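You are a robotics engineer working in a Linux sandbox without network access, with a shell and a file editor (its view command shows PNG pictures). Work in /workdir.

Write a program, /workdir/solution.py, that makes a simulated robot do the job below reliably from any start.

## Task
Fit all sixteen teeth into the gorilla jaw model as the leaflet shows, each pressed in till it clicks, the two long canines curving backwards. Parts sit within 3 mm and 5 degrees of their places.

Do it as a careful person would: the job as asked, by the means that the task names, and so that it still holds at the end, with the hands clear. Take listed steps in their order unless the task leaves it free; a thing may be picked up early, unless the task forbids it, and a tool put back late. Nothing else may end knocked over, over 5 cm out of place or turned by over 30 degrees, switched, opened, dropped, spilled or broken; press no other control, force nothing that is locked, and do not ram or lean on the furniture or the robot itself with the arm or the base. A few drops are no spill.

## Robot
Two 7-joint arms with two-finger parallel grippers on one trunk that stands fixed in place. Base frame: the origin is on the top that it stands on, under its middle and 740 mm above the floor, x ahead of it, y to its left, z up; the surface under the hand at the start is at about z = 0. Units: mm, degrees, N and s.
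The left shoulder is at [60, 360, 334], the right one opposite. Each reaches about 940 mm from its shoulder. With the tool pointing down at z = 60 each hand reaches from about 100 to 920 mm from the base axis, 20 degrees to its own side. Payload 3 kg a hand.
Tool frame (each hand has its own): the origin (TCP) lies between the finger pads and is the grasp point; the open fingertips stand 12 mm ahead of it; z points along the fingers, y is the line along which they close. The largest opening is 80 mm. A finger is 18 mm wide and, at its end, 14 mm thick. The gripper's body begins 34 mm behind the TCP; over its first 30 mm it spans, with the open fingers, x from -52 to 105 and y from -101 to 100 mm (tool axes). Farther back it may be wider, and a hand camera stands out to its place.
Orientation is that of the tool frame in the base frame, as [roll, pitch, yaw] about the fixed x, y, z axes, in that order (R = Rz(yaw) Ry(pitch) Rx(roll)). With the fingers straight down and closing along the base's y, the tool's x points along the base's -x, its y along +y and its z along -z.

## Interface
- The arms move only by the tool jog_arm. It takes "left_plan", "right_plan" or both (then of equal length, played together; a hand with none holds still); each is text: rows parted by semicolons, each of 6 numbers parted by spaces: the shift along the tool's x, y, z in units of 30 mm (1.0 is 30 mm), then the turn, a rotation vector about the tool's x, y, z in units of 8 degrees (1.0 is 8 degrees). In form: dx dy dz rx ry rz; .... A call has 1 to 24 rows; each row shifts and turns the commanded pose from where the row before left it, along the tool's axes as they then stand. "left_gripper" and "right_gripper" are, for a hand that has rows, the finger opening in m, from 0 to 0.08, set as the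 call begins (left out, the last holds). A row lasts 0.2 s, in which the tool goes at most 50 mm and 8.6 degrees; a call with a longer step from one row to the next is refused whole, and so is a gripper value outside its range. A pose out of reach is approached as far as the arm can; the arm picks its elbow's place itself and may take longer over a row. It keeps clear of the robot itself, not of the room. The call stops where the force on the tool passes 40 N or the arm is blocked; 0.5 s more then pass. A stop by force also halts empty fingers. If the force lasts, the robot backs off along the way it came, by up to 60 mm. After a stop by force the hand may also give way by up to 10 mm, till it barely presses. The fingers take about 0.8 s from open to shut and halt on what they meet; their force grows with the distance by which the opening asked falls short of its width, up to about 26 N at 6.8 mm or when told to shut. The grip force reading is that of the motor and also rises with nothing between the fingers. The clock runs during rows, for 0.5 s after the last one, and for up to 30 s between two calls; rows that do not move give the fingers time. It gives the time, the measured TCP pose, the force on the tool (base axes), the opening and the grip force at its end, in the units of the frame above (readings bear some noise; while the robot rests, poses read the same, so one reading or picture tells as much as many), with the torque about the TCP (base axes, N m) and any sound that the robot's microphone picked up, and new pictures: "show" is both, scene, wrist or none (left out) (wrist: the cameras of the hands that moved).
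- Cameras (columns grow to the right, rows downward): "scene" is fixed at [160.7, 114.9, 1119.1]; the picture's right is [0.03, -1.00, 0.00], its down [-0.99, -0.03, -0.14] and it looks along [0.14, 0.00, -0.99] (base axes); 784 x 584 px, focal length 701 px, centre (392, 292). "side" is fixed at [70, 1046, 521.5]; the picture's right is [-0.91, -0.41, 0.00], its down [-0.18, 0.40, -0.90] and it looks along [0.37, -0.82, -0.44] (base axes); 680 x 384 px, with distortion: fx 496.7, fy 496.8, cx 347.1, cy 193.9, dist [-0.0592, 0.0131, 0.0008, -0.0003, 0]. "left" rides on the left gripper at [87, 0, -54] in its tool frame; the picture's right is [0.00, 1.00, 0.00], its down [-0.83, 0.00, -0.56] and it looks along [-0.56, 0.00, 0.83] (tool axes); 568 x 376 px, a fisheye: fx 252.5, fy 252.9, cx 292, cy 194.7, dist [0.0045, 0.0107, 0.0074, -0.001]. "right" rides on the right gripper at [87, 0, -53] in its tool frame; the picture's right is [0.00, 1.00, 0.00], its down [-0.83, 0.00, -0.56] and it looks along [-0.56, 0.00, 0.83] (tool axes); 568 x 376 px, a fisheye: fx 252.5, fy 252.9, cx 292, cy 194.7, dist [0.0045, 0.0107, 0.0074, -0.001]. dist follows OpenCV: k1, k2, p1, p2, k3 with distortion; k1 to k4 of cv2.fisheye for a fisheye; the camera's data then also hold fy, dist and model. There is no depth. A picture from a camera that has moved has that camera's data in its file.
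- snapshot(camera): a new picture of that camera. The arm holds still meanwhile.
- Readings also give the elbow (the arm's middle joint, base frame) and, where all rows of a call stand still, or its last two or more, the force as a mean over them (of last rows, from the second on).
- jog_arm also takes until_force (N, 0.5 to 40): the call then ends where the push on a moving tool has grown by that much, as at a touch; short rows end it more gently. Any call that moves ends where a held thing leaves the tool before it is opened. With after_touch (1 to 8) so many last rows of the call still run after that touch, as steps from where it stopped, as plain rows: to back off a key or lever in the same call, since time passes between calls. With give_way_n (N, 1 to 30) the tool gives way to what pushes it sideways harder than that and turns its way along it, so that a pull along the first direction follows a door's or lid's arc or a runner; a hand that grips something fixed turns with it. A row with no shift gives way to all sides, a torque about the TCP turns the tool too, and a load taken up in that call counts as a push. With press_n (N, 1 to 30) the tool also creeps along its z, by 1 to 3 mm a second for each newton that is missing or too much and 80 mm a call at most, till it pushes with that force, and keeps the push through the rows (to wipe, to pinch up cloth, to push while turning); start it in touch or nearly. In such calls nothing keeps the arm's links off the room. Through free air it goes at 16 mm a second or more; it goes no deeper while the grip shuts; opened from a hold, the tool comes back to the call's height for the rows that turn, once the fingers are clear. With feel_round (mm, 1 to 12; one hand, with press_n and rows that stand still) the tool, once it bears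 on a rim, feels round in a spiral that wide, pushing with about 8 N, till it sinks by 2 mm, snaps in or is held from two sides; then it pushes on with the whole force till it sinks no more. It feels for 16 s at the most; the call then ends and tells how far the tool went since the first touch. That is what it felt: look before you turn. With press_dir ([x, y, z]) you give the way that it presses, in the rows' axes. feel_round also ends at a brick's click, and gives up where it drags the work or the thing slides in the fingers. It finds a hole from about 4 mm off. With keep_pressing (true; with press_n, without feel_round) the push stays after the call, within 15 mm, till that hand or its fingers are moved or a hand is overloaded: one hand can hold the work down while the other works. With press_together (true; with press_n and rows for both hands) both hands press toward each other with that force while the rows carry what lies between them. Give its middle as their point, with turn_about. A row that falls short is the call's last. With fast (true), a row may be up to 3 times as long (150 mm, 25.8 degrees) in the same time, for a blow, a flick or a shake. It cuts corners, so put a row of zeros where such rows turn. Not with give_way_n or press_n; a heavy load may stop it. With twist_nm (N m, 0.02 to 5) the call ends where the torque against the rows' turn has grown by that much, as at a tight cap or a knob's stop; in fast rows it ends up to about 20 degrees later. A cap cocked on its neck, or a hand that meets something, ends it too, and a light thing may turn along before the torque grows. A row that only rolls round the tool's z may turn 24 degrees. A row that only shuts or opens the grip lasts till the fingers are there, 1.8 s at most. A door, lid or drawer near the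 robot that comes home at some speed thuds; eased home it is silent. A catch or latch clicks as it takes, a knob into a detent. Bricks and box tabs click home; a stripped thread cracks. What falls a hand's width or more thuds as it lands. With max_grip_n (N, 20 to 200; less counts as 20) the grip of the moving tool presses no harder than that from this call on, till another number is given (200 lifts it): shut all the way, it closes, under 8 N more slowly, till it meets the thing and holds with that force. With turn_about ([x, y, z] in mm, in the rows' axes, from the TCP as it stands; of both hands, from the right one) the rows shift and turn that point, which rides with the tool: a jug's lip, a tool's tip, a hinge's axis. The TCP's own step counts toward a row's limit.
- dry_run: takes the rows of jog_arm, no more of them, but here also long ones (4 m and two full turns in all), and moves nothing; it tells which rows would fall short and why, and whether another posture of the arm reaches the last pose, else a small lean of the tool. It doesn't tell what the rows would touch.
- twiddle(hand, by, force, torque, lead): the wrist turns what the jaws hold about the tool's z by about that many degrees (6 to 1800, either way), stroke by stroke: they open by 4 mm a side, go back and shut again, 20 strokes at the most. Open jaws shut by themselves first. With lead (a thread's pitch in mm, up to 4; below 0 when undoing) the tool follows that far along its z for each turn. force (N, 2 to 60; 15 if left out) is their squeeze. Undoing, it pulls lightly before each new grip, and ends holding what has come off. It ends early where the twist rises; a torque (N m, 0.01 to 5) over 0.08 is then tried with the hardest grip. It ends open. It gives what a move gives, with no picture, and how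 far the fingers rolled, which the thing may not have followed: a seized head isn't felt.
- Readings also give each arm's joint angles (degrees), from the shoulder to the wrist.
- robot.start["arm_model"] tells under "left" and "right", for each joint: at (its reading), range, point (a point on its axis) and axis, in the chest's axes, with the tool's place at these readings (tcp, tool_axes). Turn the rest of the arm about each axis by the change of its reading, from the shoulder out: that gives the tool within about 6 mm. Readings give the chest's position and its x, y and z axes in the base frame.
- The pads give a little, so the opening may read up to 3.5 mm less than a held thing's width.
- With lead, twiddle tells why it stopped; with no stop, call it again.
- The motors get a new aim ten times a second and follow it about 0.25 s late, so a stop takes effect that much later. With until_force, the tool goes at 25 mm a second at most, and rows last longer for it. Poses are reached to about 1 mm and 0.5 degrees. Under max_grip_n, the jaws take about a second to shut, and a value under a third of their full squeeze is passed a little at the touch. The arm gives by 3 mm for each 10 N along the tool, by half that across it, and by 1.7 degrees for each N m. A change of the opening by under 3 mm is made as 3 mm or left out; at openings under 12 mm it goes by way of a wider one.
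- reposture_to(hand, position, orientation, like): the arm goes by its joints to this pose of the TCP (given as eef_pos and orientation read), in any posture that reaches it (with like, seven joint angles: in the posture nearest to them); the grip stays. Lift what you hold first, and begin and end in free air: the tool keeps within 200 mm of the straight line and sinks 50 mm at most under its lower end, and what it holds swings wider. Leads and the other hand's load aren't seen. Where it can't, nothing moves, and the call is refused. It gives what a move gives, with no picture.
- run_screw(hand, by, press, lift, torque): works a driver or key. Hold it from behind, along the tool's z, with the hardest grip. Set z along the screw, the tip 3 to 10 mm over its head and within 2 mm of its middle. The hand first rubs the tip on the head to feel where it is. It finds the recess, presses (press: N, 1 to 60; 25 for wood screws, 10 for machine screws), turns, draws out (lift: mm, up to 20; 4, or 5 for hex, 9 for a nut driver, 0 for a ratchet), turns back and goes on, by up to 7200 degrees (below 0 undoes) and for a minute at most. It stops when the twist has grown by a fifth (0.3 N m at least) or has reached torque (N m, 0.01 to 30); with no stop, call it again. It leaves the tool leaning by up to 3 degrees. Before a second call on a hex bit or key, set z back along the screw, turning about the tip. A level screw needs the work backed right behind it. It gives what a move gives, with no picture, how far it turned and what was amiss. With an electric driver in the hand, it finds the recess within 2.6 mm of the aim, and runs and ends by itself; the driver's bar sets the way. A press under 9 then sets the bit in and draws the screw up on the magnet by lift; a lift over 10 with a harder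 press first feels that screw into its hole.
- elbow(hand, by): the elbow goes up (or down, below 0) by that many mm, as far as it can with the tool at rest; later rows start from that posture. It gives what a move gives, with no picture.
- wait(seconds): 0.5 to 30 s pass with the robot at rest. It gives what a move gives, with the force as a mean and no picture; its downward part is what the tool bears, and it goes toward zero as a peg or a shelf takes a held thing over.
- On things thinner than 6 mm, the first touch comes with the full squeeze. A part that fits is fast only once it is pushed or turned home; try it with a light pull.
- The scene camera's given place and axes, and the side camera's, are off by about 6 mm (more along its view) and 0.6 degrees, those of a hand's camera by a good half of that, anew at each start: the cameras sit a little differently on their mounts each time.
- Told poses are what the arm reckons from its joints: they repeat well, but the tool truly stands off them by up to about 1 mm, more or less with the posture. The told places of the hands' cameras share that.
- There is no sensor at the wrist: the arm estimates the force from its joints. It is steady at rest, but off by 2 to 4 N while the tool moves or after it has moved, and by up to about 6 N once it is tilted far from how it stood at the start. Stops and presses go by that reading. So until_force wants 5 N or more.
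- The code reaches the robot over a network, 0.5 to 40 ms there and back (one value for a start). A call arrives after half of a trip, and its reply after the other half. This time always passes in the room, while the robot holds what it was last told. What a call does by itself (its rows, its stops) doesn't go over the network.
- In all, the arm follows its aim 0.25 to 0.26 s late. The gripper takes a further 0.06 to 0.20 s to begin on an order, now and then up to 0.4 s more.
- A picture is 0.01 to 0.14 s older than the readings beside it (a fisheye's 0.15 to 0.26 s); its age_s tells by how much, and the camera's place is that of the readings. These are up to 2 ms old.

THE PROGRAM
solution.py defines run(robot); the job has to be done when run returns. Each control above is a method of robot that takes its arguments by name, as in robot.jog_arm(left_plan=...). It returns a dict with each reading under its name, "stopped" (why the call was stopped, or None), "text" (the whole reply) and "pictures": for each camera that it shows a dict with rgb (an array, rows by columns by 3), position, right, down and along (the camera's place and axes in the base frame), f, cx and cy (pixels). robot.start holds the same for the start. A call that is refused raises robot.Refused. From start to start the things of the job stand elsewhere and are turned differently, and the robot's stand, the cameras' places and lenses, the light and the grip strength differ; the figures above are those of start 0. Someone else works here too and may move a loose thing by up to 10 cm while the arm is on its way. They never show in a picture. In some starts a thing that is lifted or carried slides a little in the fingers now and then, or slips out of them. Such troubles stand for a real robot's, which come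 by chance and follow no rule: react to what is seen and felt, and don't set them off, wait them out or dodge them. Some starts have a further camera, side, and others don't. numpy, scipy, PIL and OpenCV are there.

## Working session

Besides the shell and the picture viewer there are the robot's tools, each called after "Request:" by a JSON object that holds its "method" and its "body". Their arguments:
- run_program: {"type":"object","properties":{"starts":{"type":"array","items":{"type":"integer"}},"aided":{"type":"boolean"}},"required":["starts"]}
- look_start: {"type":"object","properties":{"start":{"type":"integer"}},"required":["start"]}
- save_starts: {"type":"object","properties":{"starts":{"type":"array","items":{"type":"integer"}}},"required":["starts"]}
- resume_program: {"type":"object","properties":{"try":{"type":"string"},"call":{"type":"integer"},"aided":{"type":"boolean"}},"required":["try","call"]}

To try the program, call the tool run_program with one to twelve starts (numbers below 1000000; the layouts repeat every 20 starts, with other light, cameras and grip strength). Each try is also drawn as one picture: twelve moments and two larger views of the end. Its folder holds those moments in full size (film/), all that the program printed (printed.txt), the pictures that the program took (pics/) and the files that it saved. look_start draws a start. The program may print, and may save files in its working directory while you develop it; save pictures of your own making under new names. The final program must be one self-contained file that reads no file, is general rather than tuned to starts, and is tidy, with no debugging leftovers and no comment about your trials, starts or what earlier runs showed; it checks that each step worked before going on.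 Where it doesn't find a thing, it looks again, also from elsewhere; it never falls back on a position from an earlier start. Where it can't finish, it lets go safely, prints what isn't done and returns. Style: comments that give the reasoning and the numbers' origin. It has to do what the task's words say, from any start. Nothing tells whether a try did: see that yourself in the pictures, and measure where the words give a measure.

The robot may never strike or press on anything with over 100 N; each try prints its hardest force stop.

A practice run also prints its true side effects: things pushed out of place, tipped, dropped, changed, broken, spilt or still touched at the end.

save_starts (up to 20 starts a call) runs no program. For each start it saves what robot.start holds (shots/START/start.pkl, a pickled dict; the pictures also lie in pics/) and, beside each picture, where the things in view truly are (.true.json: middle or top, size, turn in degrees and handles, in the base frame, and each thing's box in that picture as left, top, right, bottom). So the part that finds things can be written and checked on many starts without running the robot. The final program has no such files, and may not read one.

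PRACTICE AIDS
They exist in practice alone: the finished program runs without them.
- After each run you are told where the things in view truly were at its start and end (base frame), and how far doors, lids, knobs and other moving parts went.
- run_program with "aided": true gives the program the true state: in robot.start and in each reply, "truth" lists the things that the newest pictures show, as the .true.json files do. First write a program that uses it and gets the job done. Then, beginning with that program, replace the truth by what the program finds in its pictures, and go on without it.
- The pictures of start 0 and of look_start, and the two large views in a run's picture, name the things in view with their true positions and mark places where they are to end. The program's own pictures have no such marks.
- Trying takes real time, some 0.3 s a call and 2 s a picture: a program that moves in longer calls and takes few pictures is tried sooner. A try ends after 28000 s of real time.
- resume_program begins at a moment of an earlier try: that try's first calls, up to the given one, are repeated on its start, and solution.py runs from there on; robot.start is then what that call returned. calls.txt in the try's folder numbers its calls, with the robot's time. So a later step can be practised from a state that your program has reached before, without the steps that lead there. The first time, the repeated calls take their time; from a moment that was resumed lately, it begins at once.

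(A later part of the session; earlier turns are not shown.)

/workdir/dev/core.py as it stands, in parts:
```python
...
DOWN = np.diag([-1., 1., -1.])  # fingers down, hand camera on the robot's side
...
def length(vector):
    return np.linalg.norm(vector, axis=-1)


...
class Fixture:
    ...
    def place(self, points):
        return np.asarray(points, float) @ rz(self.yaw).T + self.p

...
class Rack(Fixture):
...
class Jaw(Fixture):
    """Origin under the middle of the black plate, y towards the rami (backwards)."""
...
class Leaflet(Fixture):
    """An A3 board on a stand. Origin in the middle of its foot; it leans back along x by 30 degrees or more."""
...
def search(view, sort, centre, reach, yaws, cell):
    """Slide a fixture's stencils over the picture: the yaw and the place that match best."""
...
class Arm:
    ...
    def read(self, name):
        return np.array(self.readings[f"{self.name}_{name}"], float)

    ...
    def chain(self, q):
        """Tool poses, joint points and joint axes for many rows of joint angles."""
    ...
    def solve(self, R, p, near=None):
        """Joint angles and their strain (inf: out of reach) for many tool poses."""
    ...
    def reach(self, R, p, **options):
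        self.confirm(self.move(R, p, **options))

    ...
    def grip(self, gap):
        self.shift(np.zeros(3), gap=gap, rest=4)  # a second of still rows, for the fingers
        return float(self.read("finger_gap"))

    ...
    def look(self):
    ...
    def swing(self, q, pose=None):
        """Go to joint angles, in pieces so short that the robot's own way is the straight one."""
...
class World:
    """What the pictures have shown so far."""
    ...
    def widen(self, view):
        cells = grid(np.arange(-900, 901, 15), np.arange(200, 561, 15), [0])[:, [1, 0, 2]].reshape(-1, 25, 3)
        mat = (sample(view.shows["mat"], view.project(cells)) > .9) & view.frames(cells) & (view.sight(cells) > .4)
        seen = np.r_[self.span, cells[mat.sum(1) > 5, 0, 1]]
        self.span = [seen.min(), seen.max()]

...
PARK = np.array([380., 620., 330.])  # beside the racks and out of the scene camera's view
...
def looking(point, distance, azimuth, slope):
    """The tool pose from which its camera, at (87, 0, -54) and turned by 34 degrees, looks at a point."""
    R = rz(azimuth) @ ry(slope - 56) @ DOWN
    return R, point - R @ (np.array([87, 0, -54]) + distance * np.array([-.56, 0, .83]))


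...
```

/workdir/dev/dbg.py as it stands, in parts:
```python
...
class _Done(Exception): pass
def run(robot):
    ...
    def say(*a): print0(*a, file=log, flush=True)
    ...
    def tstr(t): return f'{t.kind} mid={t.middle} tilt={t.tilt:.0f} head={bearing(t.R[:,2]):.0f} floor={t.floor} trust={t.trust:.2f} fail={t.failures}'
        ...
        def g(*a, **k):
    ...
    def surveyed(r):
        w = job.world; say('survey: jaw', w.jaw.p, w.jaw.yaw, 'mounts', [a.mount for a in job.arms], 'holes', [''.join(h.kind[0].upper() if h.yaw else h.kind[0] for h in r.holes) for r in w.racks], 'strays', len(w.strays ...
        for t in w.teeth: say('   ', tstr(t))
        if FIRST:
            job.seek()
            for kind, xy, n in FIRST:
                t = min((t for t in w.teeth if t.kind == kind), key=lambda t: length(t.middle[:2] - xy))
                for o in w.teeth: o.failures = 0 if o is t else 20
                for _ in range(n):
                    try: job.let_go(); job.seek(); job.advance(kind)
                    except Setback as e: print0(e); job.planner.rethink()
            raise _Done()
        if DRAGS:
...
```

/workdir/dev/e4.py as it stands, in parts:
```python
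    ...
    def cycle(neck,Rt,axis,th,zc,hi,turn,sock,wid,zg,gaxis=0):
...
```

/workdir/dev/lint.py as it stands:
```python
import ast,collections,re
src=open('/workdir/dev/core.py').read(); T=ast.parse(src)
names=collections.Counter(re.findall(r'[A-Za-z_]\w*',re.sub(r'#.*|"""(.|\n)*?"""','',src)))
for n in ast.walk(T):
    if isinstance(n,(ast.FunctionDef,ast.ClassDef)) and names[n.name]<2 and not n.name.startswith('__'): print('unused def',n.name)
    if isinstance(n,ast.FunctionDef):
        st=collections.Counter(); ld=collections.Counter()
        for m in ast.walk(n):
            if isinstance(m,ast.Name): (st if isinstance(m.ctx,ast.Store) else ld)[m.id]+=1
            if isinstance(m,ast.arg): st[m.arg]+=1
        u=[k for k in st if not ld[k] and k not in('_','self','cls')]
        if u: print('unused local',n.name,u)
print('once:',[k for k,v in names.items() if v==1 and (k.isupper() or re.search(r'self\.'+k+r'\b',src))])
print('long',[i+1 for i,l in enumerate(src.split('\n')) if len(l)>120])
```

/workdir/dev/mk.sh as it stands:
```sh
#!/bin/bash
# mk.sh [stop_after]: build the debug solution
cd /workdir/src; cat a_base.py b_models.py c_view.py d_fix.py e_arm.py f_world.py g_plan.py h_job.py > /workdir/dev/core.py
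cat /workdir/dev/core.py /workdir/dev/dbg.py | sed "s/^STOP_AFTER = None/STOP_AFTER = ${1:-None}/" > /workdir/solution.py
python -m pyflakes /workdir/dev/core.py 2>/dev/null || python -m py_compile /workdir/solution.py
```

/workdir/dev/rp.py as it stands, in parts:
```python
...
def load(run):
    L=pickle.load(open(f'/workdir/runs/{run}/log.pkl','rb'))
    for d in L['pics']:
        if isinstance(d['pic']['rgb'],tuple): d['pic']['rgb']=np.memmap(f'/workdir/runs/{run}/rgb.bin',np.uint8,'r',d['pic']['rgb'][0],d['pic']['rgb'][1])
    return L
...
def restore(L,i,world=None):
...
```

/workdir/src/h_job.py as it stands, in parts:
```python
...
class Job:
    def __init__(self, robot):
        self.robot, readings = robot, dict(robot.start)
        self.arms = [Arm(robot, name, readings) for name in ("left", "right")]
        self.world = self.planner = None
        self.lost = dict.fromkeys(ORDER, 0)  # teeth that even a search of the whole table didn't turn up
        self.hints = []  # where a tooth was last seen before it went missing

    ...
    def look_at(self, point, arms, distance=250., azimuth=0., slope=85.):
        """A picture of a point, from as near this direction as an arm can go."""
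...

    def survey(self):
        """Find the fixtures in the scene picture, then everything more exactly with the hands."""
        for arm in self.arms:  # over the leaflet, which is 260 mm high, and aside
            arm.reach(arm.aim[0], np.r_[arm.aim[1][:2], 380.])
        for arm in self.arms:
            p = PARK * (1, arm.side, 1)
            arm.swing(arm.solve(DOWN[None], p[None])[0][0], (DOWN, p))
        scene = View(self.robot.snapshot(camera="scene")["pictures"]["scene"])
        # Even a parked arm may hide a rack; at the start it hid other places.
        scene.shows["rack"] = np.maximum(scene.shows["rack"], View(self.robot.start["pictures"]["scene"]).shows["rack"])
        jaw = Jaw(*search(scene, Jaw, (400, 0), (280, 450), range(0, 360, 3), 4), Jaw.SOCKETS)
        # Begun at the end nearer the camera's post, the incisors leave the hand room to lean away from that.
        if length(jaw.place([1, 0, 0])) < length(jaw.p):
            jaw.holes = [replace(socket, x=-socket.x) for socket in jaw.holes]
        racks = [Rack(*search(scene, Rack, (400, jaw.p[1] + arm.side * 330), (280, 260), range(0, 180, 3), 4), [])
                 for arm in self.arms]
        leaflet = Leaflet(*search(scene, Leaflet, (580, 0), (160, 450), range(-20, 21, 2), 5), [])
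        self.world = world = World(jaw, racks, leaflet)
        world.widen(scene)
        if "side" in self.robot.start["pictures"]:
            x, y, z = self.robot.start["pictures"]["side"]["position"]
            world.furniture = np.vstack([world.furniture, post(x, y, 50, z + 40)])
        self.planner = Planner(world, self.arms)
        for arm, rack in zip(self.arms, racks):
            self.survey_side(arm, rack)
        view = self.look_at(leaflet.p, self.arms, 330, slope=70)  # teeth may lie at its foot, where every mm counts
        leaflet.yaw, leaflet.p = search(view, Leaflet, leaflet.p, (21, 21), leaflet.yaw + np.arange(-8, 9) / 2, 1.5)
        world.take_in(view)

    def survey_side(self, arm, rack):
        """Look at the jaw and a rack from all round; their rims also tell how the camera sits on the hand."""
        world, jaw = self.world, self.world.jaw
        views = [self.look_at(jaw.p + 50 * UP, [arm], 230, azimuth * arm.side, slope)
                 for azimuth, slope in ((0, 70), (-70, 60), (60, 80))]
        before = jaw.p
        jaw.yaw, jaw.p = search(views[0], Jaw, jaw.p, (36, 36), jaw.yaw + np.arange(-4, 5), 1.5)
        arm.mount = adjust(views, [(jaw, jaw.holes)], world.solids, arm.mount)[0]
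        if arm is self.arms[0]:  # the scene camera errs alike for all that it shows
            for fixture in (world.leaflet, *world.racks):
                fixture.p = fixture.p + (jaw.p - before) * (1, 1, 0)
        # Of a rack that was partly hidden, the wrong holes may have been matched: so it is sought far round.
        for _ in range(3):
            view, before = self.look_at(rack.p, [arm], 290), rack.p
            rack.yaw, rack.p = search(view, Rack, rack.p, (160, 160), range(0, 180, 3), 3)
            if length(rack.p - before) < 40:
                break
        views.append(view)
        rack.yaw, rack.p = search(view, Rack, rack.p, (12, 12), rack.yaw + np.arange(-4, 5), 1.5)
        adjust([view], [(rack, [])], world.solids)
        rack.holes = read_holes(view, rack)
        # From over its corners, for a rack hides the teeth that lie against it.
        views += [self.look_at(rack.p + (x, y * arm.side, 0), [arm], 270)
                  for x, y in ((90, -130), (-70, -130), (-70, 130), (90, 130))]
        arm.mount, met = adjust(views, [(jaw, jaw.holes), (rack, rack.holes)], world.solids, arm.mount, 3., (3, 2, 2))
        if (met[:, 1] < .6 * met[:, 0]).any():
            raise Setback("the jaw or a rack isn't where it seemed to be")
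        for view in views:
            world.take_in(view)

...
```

View /workdir/v/o.png

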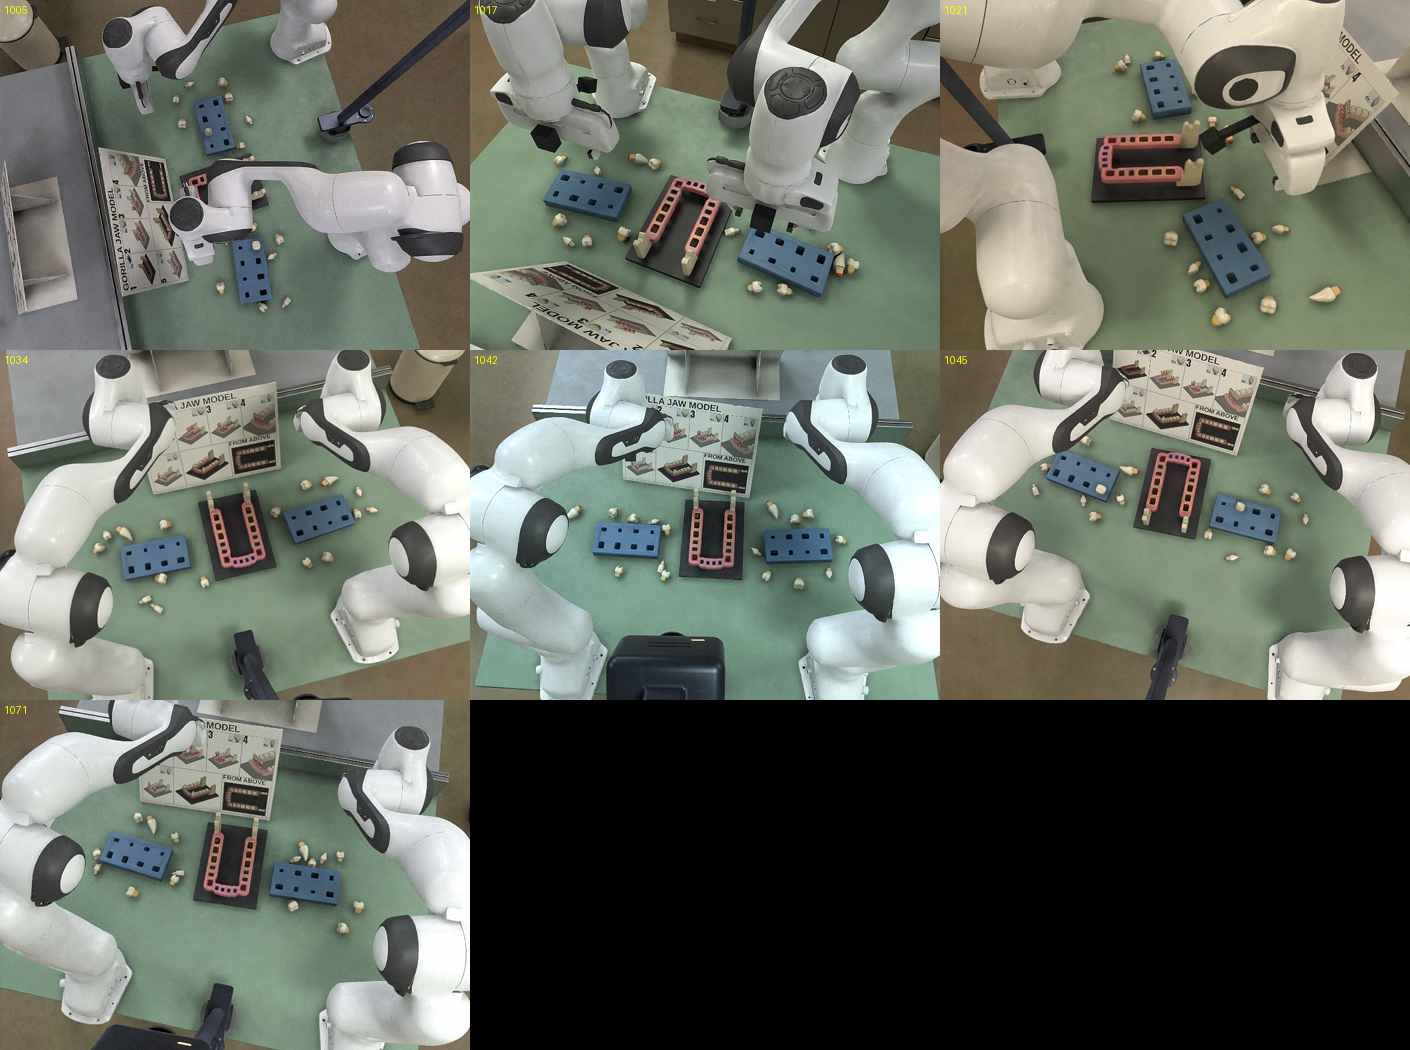

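```bash
cd /workdir && sed -n '/^class World/,/def obstacles/p' src/f_world.py; sed -n '/def obstacles/,/^    def [a-n,p-z]/p' src/f_world.py | head -14; sed -n '/def widen/,/^    def [a-v]/p' src/f_world.py; sed -n '/^def mat_colour/,/^def classify/p' src/c_view.py; grep -n "scene\|\.span\|widen" src/*.py | cut -c1-170; sed -n 1,18p src/a_base.py
```

```text
class World:
    """What the pictures have shown so far."""

    def __init__(self, jaw, racks, leaflet):
        self.jaw, self.racks, self.leaflet = jaw, racks, leaflet
        self.teeth = []    # loose ones, lying or standing
        self.strays = []   # x, y, z and radius of what may be a tooth but wasn't made out
        self.fitted = []   # sockets whose tooth has clicked
        self.span = [jaw.p[1], jaw.p[1]]  # from where to where in y the mat has been seen
        self.edge = leaflet.p[0] + Leaflet.DEPTH  # the wall is no nearer than the back of the leaflet's stand
        self.furniture, self.finder = np.vstack([FURNITURE, WALL + (self.edge, 0, 0, 0)]), Finder()

    def fitted_teeth(self):
        return [self.jaw.seated(socket) for socket in self.fitted]

    def open_sockets(self, kind):
        return [socket for socket in self.jaw.holes if socket.kind == kind and socket not in self.fitted]

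    @property
    def fixtures(self):
        return [self.jaw, *self.racks]

    def widen(self, view):
        cells = grid(np.arange(-900, 901, 15), np.arange(200, 561, 15), [0])[:, [1, 0, 2]].reshape(-1, 25, 3)
        mat = (sample(view.shows["mat"], view.project(cells)) > .9) & view.frames(cells) & (view.sight(cells) > .4)
        seen = np.r_[self.span, cells[mat.sum(1) > 5, 0, 1]]
        self.span = [seen.min(), seen.max()]

    def on_table(self, points, margin=0.):
        """On the mat and before the wall, but off the arms' bases and the camera's post."""
        x, y = points[..., 0], points[..., 1]
        return ((x > 70) & (x < self.edge + 30 - 2 * margin) & (y > self.span[0] + margin) & (y < self.span[1] - margin)
                & (np.hypot(x - 25, abs(y) - 360) > 130))

    def empty(self, fixture, without=None):
        """Its holes that have no tooth in or on them."""
        parts = np.vstack([padded(t.skin(), 12) for t in self.teeth if t is not without]
                          + [np.reshape(self.strays, (-1, 4))])
        return [hole for hole in fixture.holes if hole not in self.fitted and not (
            length(parts[:, :3] - fixture.place([hole.x, hole.y, fixture.TOP + 6])) < parts[:, 3]).any()]

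    def solids(self):
        """What may hide a tooth or a rim, for blocked()."""
        crowns = [(t.R, t.p, np.array([[np.r_[-t.shape.half, 0], np.r_[t.shape.half, 17]]]))
                  for t in self.fitted_teeth()]
        return [(rz(f.yaw), f.p, f.BLOCKS) for f in self.fixtures] + crowns

    def pale_solids(self):
        """What looks like a loose tooth and isn't: the rami, the fitted teeth, the leaflet."""
        rami = (rz(self.jaw.yaw), self.jaw.p, Jaw.BLOCKS[4:] + [[-4], [4]])
        board = (rz(self.leaflet.yaw) @ ry(30), self.leaflet.p, np.array([[[-12, -232, -30], [200, 232, 320]]]))
        return [rami, board] + [tooth.solid(2) for tooth in self.fitted_teeth()]

    def floors(self, view, pixel):
        """Heights of what a tooth at this pixel may lie on."""
        tops = {0.} if not any(f.covers(view.on_level(pixel, f.BLOCKS[0, 1, 2]), -25) for f in self.fixtures) else set()
        for fixture in self.fixtures:
            tops |= {high[2] for low, high in fixture.BLOCKS[:4]
                     if inside(fixture.local(view.on_level(pixel, high[2] + 12))[:2], low, high, 5)}
        return sorted(tops) or [0.]

    def standing(self, view, pixel):
        """Teeth that could stand in a hole at this pixel; any kind in a hole that wasn't read."""
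        guesses = []
        for fixture in self.fixtures:
            holes = [hole for hole in fixture.holes if hole not in self.fitted]
            if fixture is not self.jaw:
                unread = {tuple(place) for place in Rack.PLACES} - {(hole.x, hole.y) for hole in holes}
                holes += [Hole(kind, x, y, yaw) for x, y in unread for kind in ORDER for yaw in (0, 90)]
            seen = fixture.local(view.on_level(pixel, fixture.TOP + 12))[:2]
            guesses += [fixture.seated(hole, flip).moved(np.eye(3), proud * UP)
                        for hole in holes if length(seen - (hole.x, hole.y)) < 20
                        for flip in ((0, 180) if hole.kind == "canine" else (0,)) for proud in (0, 3, 7)]
        return guesses

    def depth(self, points):
        """How far inside the jaw or a rack the deepest of these points lies."""
        return max(np.minimum(local - low, high - local).min(1).max()
                   for fixture in self.fixtures for local in [fixture.local(points)] for low, high in fixture.BLOCKS)

    def has_room(self, tooth):
        """No tooth reaches into a fixture but by its root into a hole, and none floats beside one."""
        borne = any(high[2] == tooth.floor and inside(fixture.local(tooth.middle)[:2], low, high, 3)
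                    for fixture in self.fixtures for low, high in fixture.BLOCKS)
        skin = tooth.skin()[(tooth.shape.skin[:, 2] > 0) | (not tooth.planted)]
        return (borne or not tooth.floor) and self.depth(skin) <= 4

    def obstacles(self, without=None):
    def obstacles(self, without=None):
        """Everything to keep clear of, as rows of x, y, z and radius."""
        teeth = [tooth for tooth in self.teeth + self.fitted_teeth() if tooth is not without]
        return np.vstack([self.furniture, padded(self.leaflet.place(Leaflet.SKIN), 6),
                          padded(self.jaw.place(JAW_SKIN), .5), np.reshape(self.strays, (-1, 4))]
                         + [padded(rack.place(RACK_SKIN), .5) for rack in self.racks]
                         + [padded(tooth.skin(), .5) for tooth in teeth])

    def take_in(self, view):
    def widen(self, view):
        cells = grid(np.arange(-900, 901, 15), np.arange(200, 561, 15), [0])[:, [1, 0, 2]].reshape(-1, 25, 3)
        mat = (sample(view.shows["mat"], view.project(cells)) > .9) & view.frames(cells) & (view.sight(cells) > .4)
        seen = np.r_[self.span, cells[mat.sum(1) > 5, 0, 1]]
        self.span = [seen.min(), seen.max()]

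    def on_table(self, points, margin=0.):
def mat_colour(rgb):
    """The commonest greenish colour in a picture that looks down on the table."""
    pixels = colours(rgb)[::4, ::4].reshape(-1, 3)
    pixels = pixels[(pixels[:, 0] < -.02) & (pixels[:, 1] < -.02) & (pixels[:, 2] > 3.7)]  # greenish and lit
    if len(pixels) < 100:
        raise Setback("the picture shows next to nothing of the mat")
    mat = np.median(pixels, 0)
    for _ in range(3):
        mat = np.median(pixels[np.argsort(length(pixels[:, :2] - mat[:2]))[:len(pixels) // 2]], 0)
    return mat


def classify(rgb, mat):
src/f_world.py:13:# The scene camera's round foot, the plate on that and the rod, which leans back; then the
src/f_world.py:29:        self.span = [jaw.p[1], jaw.p[1]]  # from where to where in y the mat has been seen
src/f_world.py:43:    def widen(self, view):
src/f_world.py:46:        seen = np.r_[self.span, cells[mat.sum(1) > 5, 0, 1]]
src/f_world.py:47:        self.span = [seen.min(), seen.max()]
src/f_world.py:52:        return ((x > 70) & (x < self.edge + 30 - 2 * margin) & (y > self.span[0] + margin) & (y < self.span[1] - margin)
src/f_world.py:118:        self.widen(view)
src/g_plan.py:5:PARK = np.array([380., 620., 330.])  # beside the racks and out of the scene camera's view
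src/g_plan.py:337:        brink = np.minimum(abs(places[:, 1:2] - self.world.span).min(1), places[:, 0] - 60)
src/h_job.py:103:        """Find the fixtures in the scene picture, then everything more exactly with the hands."""
src/h_job.py:109:        scene = View(self.robot.snapshot(camera="scene")["pictures"]["scene"])
src/h_job.py:111:        scene.shows["rack"] = np.maximum(scene.shows["rack"], View(self.robot.start["pictures"]["scene"]).shows["rack"])
src/h_job.py:112:        jaw = Jaw(*search(scene, Jaw, (400, 0), (280, 450), range(0, 360, 3), 4), Jaw.SOCKETS)
src/h_job.py:116:        racks = [Rack(*search(scene, Rack, (400, jaw.p[1] + arm.side * 330), (280, 260), range(0, 180, 3), 4), [])
src/h_job.py:118:        leaflet = Leaflet(*search(scene, Leaflet, (580, 0), (160, 450), range(-20, 21, 2), 5), [])
src/h_job.py:120:        world.widen(scene)
src/h_job.py:139:        if arm is self.arms[0]:  # the scene camera errs alike for all that it shows
"""Fit the sixteen teeth into the gorilla jaw model.

The teeth lie on their sides and have to go in root down, between neighbours
that leave room for the fingers only across the row. So each one is moved twice:

1. A leaning hand takes it by the crown, leans the other way and stands it in a
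   hole of one of the two blue racks.
2. An upright hand takes it from there, carries it to its socket and presses
   till it clicks.

A tooth that a leaning hand can't get at is first laid on a free spot. Every
grip and every insertion is aimed from a fresh picture and checked afterwards;
a tooth that is lost on the way is looked for and begun anew.

Units are mm, degrees and N. A pose is a rotation matrix R and a position p.
"""
import itertools
from contextlib import suppress
```

```bash
cd /workdir && python - <<'EOF'
import sys,re; sys.path.insert(0,'/workdir/dev'); from ed import sub
s=open('src/h_job.py').read()
a=s.index('    def survey(self):'); b=s.index('        if "side" in self.robot.start')
s=s[:a]+'''    def overview(self):
        """The whole table from a hand high over its middle; each time from the other hand and another place.

        The scene camera won't do for this: it may stand where an arm hides the things from it.
        """
        def go(arm, R, p):
            arm.swing(arm.solve(R[None], p[None])[0][0], (R, p))

        for arm in self.arms:  # over the leaflet, which is 260 mm high, and aside
            arm.reach(arm.aim[0], np.r_[arm.aim[1][:2], 380.])
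        for arm in self.arms:
            go(arm, DOWN, PARK * (1, arm.side, 1))
        arm = next(self.scouts)
        go(arm, *looking(np.array([500, 50 * arm.side, 0]), 520, 0, 70))  # the fingers then hide only what is far back
        arm.grip(80.)
        return arm.look()

    def survey(self):
        """Find the fixtures in an overview, then everything more exactly from near by."""
        view = self.overview()
        jaw = Jaw(*search(view, Jaw, (400, 0), (280, 450), range(0, 360, 3), 4), Jaw.SOCKETS)
        # Begun at the end nearer the camera's post, the incisors leave the hand room to lean away from that.
        if length(jaw.place([1, 0, 0])) < length(jaw.p):
            jaw.holes = [replace(socket, x=-socket.x) for socket in jaw.holes]
        racks = [Rack(*search(view, Rack, (400, jaw.p[1] + arm.side * 330), (280, 260), range(0, 180, 3), 4), [])
                 for arm in self.arms]
        leaflet = Leaflet(*search(view, Leaflet, (580, 0), (160, 450), range(-20, 21, 2), 5), [])
        self.world = world = World(jaw, racks, leaflet)
        world.widen(view)
'''+s[b:]
open('src/h_job.py','w').write(s)
sub('h_job','''        before = jaw.p
''','')
sub('h_job','''        if arm is self.arms[0]:  # the scene camera errs alike for all that it shows
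            for fixture in (world.leaflet, *world.racks):
                fixture.p = fixture.p + (jaw.p - before) * (1, 1, 0)
''','')
sub('h_job','''        # Of a rack that was partly hidden, the wrong holes may have been matched: so it is sought far round.
        for _ in range(3):
            view, before = self.look_at(rack.p, [arm], 290), rack.p
            rack.yaw, rack.p = search(view, Rack, rack.p, (160, 160), range(0, 180, 3), 3)
            if length(rack.p - before) < 40:
                break
        views.append(view)
''','''        view = self.look_at(rack.p, [arm], 290)
        # Shifted by one hole, a rack still matches nearly as well: so it is sought far round once more.
        rack.yaw, rack.p = search(view, Rack, rack.p, (160, 160), range(0, 180, 3), 3)
''')
sub('h_job','''        views += [self.look_at(rack.p + (x, y * arm.side, 0), [arm], 270)
                  for x, y in''','''        views += [view] + [self.look_at(rack.p + (x, y * arm.side, 0), [arm], 270)
                           for x, y in''')
sub('h_job',"leaflet.p, (21, 21),","leaflet.p, (36, 36),")
sub('h_job','''        self.world = self.planner = None
''','''        self.world = self.planner = None
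        self.scouts = itertools.cycle(self.arms)
''')
sub('g_plan',"# beside the racks and out of the scene camera's view","# beside the racks, out of the other arm's way")
s=open('dev/dbg.py').read()
s=s.replace("        for t in w.teeth: say('   ', tstr(t))\n","""        for t in w.teeth: say('   ', tstr(t))
        w0 = pics[1]['world']; print0('off', [(np.round(f.p - g[1])[:2].tolist(), round((f.yaw - g[0] + 90) % 180 - 90)) for f, g in zip([w.jaw, *w.racks, w.leaflet], [w0['jaw'], *w0['racks'], w0['leaflet']])], len(w.teeth), w.edge, np.array(w.span))
""")
open('dev/dbg.py','w').write(s)
EOF
bash dev/mk.sh 0; python dev/lint.py; python - <<'EOF'
exec(open('/workdir/dev/rp.py').read().split("if __name__")[0])
L=load('053_start248'); job,arm,v=restore(L,1)
for a in job.arms:
    R,p=looking(np.array([500,50*a.side,0]),520,0,70); q,s=a.solve(R[None],p[None]); q0=a.rest.q
    print(p,q,s,q0); print(a.chain(np.linspace(q0,q[0],5))[1].round().tolist())
EOF
```

```text
once: ['INTER_LINEAR', 'MORPH_OPEN', 'DIST_L2', 'TM_CCORR']
long []
[393.2  50.  415.8] [[ 39.5 -12.   -0.4 118.1   8.7  85.   37.5]] [0.] [-39.1 -23.4  -0.  143.3  -0.   60.1 -39.1]
[[380.0, 620.0, 330.0], [462.0, 497.0, 351.0], [496.0, 347.0, 372.0], [473.0, 191.0, 394.0], [393.0, 50.0, 416.0]]
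[393.2 -50.  415.8] [[ 39.5 -12.   -0.4 118.1   8.7  85.   37.5]] [0.] [-39.1 -23.4  -0.  143.3  -0.   60.1 -39.1]
[[380.0, -620.0, 330.0], [462.0, -497.0, 351.0], [496.0, -347.0, 372.0], [473.0, -191.0, 394.0], [393.0, -50.0, 416.0]]
```

```bash
cd /workdir; ls src dev; cat dev/mk.sh; wc -l src/*; diff -r src /tmp/src_051 | head -200
```

```text
dev:
cal003.pkl
cal1.py
core.py
dbg.py
e1.py
e2.py
e3.py
e4.py
e5.py
ed.py
final_039.py
final_042.py
final_045.py
final_051.py
geo.py
kin.py
lg.py
lint.py
mk.sh
mont.py
off.py
probe.py
probe2.py
rp.py
shape.py
shape_c.pkl
shape_i.pkl
shape_m.pkl
shape_p.pkl
t1.py
t10.py
t11.py
t12.py
t13.py
t14.py
t15.py
t16.py
t17.py
t18.py
t19.py
t2.py
t20.py
t21.py
t22.py
t23.py
t24.py
t25.py
t26.py
t27.py
t28.py
t29.py
t3.py
t30.py
t31.py
t32.py
t33.py
t34.py
t35.py
t36.py
t37.py
t38.py
t39.py
t4.py
t40.py
t41.py
t42.py
t43.py
t44.py
t45.py
t46.py
t47.py
t48.py
t49.py
t5.py
t50.py
t51.py
t52.py
t53.py
t54.py
t55.py
t56.py
t57.py
t6.py
t7.py
t8.py
t9.py
t_hand.py
xlib.py
ylib.py

src:
a_base.py
b_models.py
c_view.py
d_fix.py
e_arm.py
f_world.py
g_plan.py
h_job.py
#!/bin/bash
# mk.sh [stop_after]: build the debug solution
cd /workdir/src; cat a_base.py b_models.py c_view.py d_fix.py e_arm.py f_world.py g_plan.py h_job.py > /workdir/dev/core.py
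cat /workdir/dev/core.py /workdir/dev/dbg.py | sed "s/^STOP_AFTER = None/STOP_AFTER = ${1:-None}/" > /workdir/solution.py
python -m pyflakes /workdir/dev/core.py 2>/dev/null || python -m py_compile /workdir/solution.py
    84 src/a_base.py
   164 src/b_models.py
   383 src/c_view.py
   158 src/d_fix.py
   249 src/e_arm.py
   139 src/f_world.py
   467 src/g_plan.py
   514 src/h_job.py
  2158 total
diff -r src/g_plan.py /tmp/src_051/g_plan.py
5c5
< PARK = np.array([380., 620., 330.])  # beside the racks, out of the other arm's way
---
> PARK = np.array([380., 620., 330.])  # beside the racks and out of the scene camera's view
diff -r src/h_job.py /tmp/src_051/h_job.py
46d45
<         self.scouts = itertools.cycle(self.arms)
103,110c102,103
<     def overview(self):
<         """The whole table from a hand high over its middle; each time from the other hand and another place.
< 
<         The scene camera won't do for this: it may stand where an arm hides the things from it.
<         """
<         def go(arm, R, p):
<             arm.swing(arm.solve(R[None], p[None])[0][0], (R, p))
< 
---
>     def survey(self):
>         """Find the fixtures in the scene picture, then everything more exactly with the hands."""
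114,123c107,110
<             go(arm, DOWN, PARK * (1, arm.side, 1))
<         arm = next(self.scouts)
<         go(arm, *looking(np.array([500, 50 * arm.side, 0]), 520, 0, 70))  # the fingers then hide only what is far back
<         arm.grip(80.)
<         return arm.look()
< 
<     def survey(self):
<         """Find the fixtures in an overview, then everything more exactly from near by."""
<         view = self.overview()
<         jaw = Jaw(*search(view, Jaw, (400, 0), (280, 450), range(0, 360, 3), 4), Jaw.SOCKETS)
---
>             p = PARK * (1, arm.side, 1)
>             arm.swing(arm.solve(DOWN[None], p[None])[0][0], (DOWN, p))
>         scene = View(self.robot.snapshot(camera="scene")["pictures"]["scene"])
>         jaw = Jaw(*search(scene, Jaw, (400, 0), (280, 450), range(0, 360, 3), 4), Jaw.SOCKETS)
127c114
<         racks = [Rack(*search(view, Rack, (400, jaw.p[1] + arm.side * 330), (280, 260), range(0, 180, 3), 4), [])
---
>         racks = [Rack(*search(scene, Rack, (400, jaw.p[1] + arm.side * 330), (280, 260), range(0, 180, 3), 4), [])
129c116
<         leaflet = Leaflet(*search(view, Leaflet, (580, 0), (160, 450), range(-20, 21, 2), 5), [])
---
>         leaflet = Leaflet(*search(scene, Leaflet, (580, 0), (160, 450), range(-20, 21, 2), 5), [])
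131c118
<         world.widen(view)
---
>         world.widen(scene)
139c126
<         leaflet.yaw, leaflet.p = search(view, Leaflet, leaflet.p, (36, 36), leaflet.yaw + np.arange(-8, 9) / 2, 1.5)
---
>         leaflet.yaw, leaflet.p = search(view, Leaflet, leaflet.p, (21, 21), leaflet.yaw + np.arange(-8, 9) / 2, 1.5)
146a134
>         before = jaw.p
149,154c137,143
<         view = self.look_at(rack.p, [arm], 290)
<         # Shifted by one hole, a rack still matches nearly as well: so it is sought far round once more.
<         rack.yaw, rack.p = search(view, Rack, rack.p, (160, 160), range(0, 180, 3), 3)
<         rack.yaw, rack.p = search(view, Rack, rack.p, (12, 12), rack.yaw + np.arange(-4, 5), 1.5)
<         adjust([view], [(rack, [])], world.solids)
<         rack.holes = read_holes(view, rack)
---
>         if arm is self.arms[0]:  # the scene camera errs alike for all that it shows
>             for fixture in (world.leaflet, *world.racks):
>                 fixture.p = fixture.p + (jaw.p - before) * (1, 1, 0)
>         views.append(self.look_at(rack.p, [arm], 290))
>         rack.yaw, rack.p = search(views[-1], Rack, rack.p, (36, 36), rack.yaw + np.arange(-4, 5), 1.5)
>         adjust(views[-1:], [(rack, [])], world.solids)
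>         rack.holes = read_holes(views[-1], rack)
156,157c145,146
<         views += [view] + [self.look_at(rack.p + (x, y * arm.side, 0), [arm], 270)
<                            for x, y in ((90, -130), (-70, -130), (-70, 130), (90, 130))]
---
>         views += [self.look_at(rack.p + (x, y * arm.side, 0), [arm], 270)
>                   for x, y in ((90, -130), (-70, -130), (-70, 130), (90, 130))]
464c453
<         searches = self.planner.doubt = 0
---
>         searches = 0
485,486d473
<                 if self.planner.doubt > 20:  # so many in a row are no mere bad luck
<                     break
```

```bash
cd /workdir; printf '\n\n' >> src/c_view.py; printf '\n\n' >> src/f_world.py; bash dev/mk.sh 0; grep -n -B4 -A1 '^# ---' dev/core.py | head -80; python dev/lint.py; cat dev/dbg.py | head -120
```

```text
25-from scipy import ndimage
26-from scipy.spatial import cKDTree
27-from scipy.spatial.transform import Rotation
28-
29:# ---------------------------------------------------------------- geometry
30-
--
81-class Setback(Exception):
82-    """A step didn't work out; the tooth in question is looked for and begun anew."""
83-
84-
85:# ---------------------------------------------------------------- the parts
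86-
--
245-               + [Hole("incisor", x, y) for x, y in ((-27, -97.2), (-9, -99.2), (9, -99.2), (27, -97.2))]
246-               + [Hole("canine", x, -84.1) for x in (-50, 50)])
247-
248-
249:# ---------------------------------------------------------------- pictures
250-
--
406-    """Edges are good to about half a pixel; those far off are likely something else's."""
407-    return 4 / (1 + (off / (.25 * reach)) ** 2)
408-
409-
410:# ---------------------------------------------------------------- finding teeth
411-
--
630-                    tooth.trust = float(view.sight(tooth.p) * met ** 2 * seen)
631-        return best
632-
633-
634:# ---------------------------------------------------------------- finding the jaw, the racks and the leaflet
635-
--
788-            fixture.p, fixture.yaw = fixture.p + step[:3], fixture.yaw + step[3]
789-    return state[count:count + 6], met
790-
791-
792:# ---------------------------------------------------------------- arms
793-
--
1037-                for R, p in poses[last - 3:last + 1]:
1038-                    self.reach(R, p)
1039-
1040-
1041:# ---------------------------------------------------------------- what is where
1042-
--
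1178-            if length(place - rack.local(tooth.p)[:2]) < 5 and all((h.x, h.y) != (x, y) for h in rack.holes):
1179-                rack.holes.append(Hole(tooth.kind, x, y, round((bearing(tooth.R[:, 0]) - rack.yaw) / 90) % 2 * 90))
1180-
1181-
1182:# ---------------------------------------------------------------- planning
1183-
--
1645-                return way[1:]
1646-        raise Setback(f"the {arm.name} arm finds no clear way")
1647-
1648-
1649:# ---------------------------------------------------------------- the job
1650-
once: ['INTER_LINEAR', 'MORPH_OPEN', 'DIST_L2', 'TM_CCORR']
long []


# ---- DEBUG WRAPPER (development only)
import pickle, time, traceback, resource
np.set_printoptions(precision=1, suppress=True, linewidth=250)
STOP_AFTER = None
FIRST = None
UPSIDE = 0
DRAGS = 0
SHOVE = 0
MAXSAID = 12
import builtins; print0 = builtins.print
class _Done(Exception): pass
def run(robot):
    log = open('log.txt', 'w'); pics = []
    class Spy:
        Refused = robot.Refused; start = robot.start
        def __getattr__(s, name):
            def call(**kw):
                r = getattr(robot, name)(**kw); s.n += 1
                if name == 'snapshot':
                    cam = kw['camera']; tr = r.get('truth')
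                    if tr is not None: s.truth = tr
                    w = job.world
                    pics.append(dict(cam=cam, n=s.n, pic=dict(r['pictures'][cam], rgb=stash(r['pictures'][cam]['rgb'])), truth=tr, where=[f.name for f in traceback.extract_stack()[-7:-1]],
                        read={k: v for k, v in {**job.arms[0].readings, **r}.items() if k not in ('pictures', 'text', 'arm_model', 'truth')}, eye={a.name: a.eye for a in job.arms}, mat={a.name: a.mat for a in job.arms},
                        mount={a.name: a.mount.copy() for a in job.arms}, world=dump(w)))
                    say(f'   [{s.n}] pic {len(pics)-1} {cam}')
                else:
                    h = 'left' if 'left_plan' in kw or kw.get('hand') == 'left' else 'right'
                    if r['stopped'] or r.get('heard') or s.verbose:
                        say(f"   [{s.n}] {name} {h} p={np.array(r[h+'_eef_pos'])} F={np.array(r[h+'_contact_force'])} gap={r[h+'_finger_gap']} heard={r.get('heard')} stop={r['stopped']}")
                return r
            return call
    raw = open('rgb.bin', 'wb')
    def stash(a):
        at = raw.tell(); raw.write(np.ascontiguousarray(a, np.uint8).tobytes()); raw.flush(); return (at, a.shape)
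    def dump(w):
        if w is None: return None
        f = lambda x: (x.yaw, x.p.copy(), [(h.kind, h.x, h.y, h.yaw) for h in x.holes])
        return dict(jaw=f(w.jaw), racks=[f(r) for r in w.racks], leaflet=f(w.leaflet), fitted=[w.jaw.holes.index(h) for h in w.fitted],
                    teeth=[(t.kind, t.R, t.p, t.floor, t.trust, t.failures, t.planted) for t in w.teeth], strays=list(w.strays), furniture=w.furniture, span=w.span)
    def say(*a): print0(*a, file=log, flush=True)
    spy = Spy(); spy.__dict__.update(n=0, verbose=False, truth=None)
    job = Job(spy); said = []
    def hush(*a):
        said.append(a); say('PRINT', *a)
        if len(said) < 7 or not a[0].startswith('Beginning'): print0(*a)
        if len(said) > MAXSAID: raise _Done()
    globals()['print'] = hush
    confirm0 = Arm.confirm
    def confirm(a, reply):
        aim = a.aim
        try: confirm0(a, reply)
        except Setback:
            say('  SHORT', spy.n, a.name, 'aim', aim[1], 'is', a.pose()[1], 'turn', turn_of(a.pose()[0].T @ aim[0]), 'q', a.read('joint angles'), '|', reply['text'][:420].replace('\n', ' ')); raise
    Arm.confirm = confirm
    low0 = Planner.low_way
    def low(P, arm, goal):
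        w = low0(P, arm, goal); say('  low way', [int(x[1][1][2]) for x in w]); return w
    Planner.low_way = low
    def tstr(t): return f'{t.kind} mid={t.middle} tilt={t.tilt:.0f} head={bearing(t.R[:,2]):.0f} floor={t.floor} trust={t.trust:.2f} fail={t.failures}'
    def sstr(s): return f'{s.arm.name} p={s.p} lean={angle_between(-s.R[:,2],UP):.0f} slack={s.slack} w={s.hold.width:.1f} cost={s.cost:.1f} drop={s.drop:.1f}' + (f' hole=({s.hole.x:.0f},{s.hole.y:.0f})' if s.hole else '')
    def err(t, fix=None):
        tr = [x for x in spy.truth or [] if 'tooth' in x['name']]
        if not tr: return ''
        V = t.shape.vertices; c = t.p + t.R @ ((V.max(0) + V.min(0)) / 2); x = min(tr, key=lambda x: length(c - x['centre']))
        return f" | err={c - x['centre']} true {x['name'][0]} tilt={x['tilt']}"
    def wrap(name, before=None, after=None):
        f = getattr(job, name)
        def g(*a, **k):
            if before: before(*a, **k)
            try: r = f(*a, **k)
            except Setback as e:
                if name in ('advance', 'let_go', 'look_at', 'inspect', 'survey'): say('!! SETBACK', name, e)
                raise
            finally:
                if name == 'advance': spy.verbose = False
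            if after: after(r, *a, **k)
            return r
        setattr(job, name, g)
    def begin(s, plan):
        import inspect
        m = inspect.currentframe().f_back.f_back.f_locals['move']; n = getattr(getattr(m, 'func', m), '__name__')
    wrap('approach', begin)
    wrap('advance', after=lambda r, *a: (r or say('!! SETBACK advance no move'), (_ for _ in ()).throw(_Done()) if STOP_AFTER and len(job.world.fitted) >= STOP_AFTER else None))
    wrap('take', after=lambda r, s: say('  took', tstr(s.tooth), sstr(s), 'gap', s.arm.read('finger_gap'), err(s.tooth)))
    def brought(r, *a): say('  bring', sstr(r)); spy.verbose = True
    wrap('bring', after=brought)
    held0 = find_held
    def held(view, g, R, p, gap):
        pics[-1]['held'] = (g.kind, g.R, g.p); t = held0(view, g, R, p, gap)
        say('  in hand: shift', (t.middle - g.middle) @ R, 'turn', turn_of(t.R @ g.R.T) @ R, 'support %.2f' % Sketch(view, t).support(view.evidence)[1], err(t)); return t
    globals()['find_held'] = held
    wrap('inspect', after=lambda r: say('  inspected', len(job.world.fitted)))
    st = {}
    wrap('refresh', lambda v, f, p: st.update(p=f.p, yaw=f.yaw), lambda r, v, f, p: say('  refresh', type(f).__name__, r, f.p - st['p'], '%.2f' % (f.yaw - st['yaw'])))
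    def surveyed(r):
        w = job.world; say('survey: jaw', w.jaw.p, w.jaw.yaw, 'mounts', [a.mount for a in job.arms], 'holes', [''.join(h.kind[0].upper() if h.yaw else h.kind[0] for h in r.holes) for r in w.racks], 'strays', len(w.strays))
        for t in w.teeth: say('   ', tstr(t))
        w0 = pics[1]['world']; print0('off', [(np.round(f.p - g[1])[:2].tolist(), round((f.yaw - g[0] + 90) % 180 - 90)) for f, g in zip([w.jaw, *w.racks, w.leaflet], [w0['jaw'], *w0['racks'], w0['leaflet']])], len(w.teeth), w.edge, np.array(w.span))
        if FIRST:
            job.seek()
            for kind, xy, n in FIRST:
                t = min((t for t in w.teeth if t.kind == kind), key=lambda t: length(t.middle[:2] - xy))
                for o in w.teeth: o.failures = 0 if o is t else 20
                for _ in range(n):
                    try: job.let_go(); job.seek(); job.advance(kind)
                    except Setback as e: print0(e); job.planner.rethink()
            raise _Done()
        if DRAGS:
            job.seek(); P = job.planner; rng = np.random.default_rng(int(w.jaw.p[0] * 100))
            for n, t0 in enumerate(list(w.teeth) * DRAGS):
                t = min(w.teeth, key=lambda t: length(t.middle - t0.middle) + 100 * (t.kind != t0.kind))
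                lean = (0, 0, 15, 30, 45, 60)[rng.integers(6)]; P.rethink(); P.doubt = 4; P.daring = 0.; press = rng.random() < .75
                plan = lambda seen: [s for s in P.drags(seen) if bool(s.press) == press and abs(angle_between(-s.R[:, 2], UP) - lean) < 3]
                if SHOVE: plan = lambda seen: [s for s in P.drags(seen) if not s.press and abs(unit(s.way) @ unit(s.R[:, 0] * (1, 1, 0))) < .75]
                st_ = plan(t)
                if st_ and t.tilt > 30:
```

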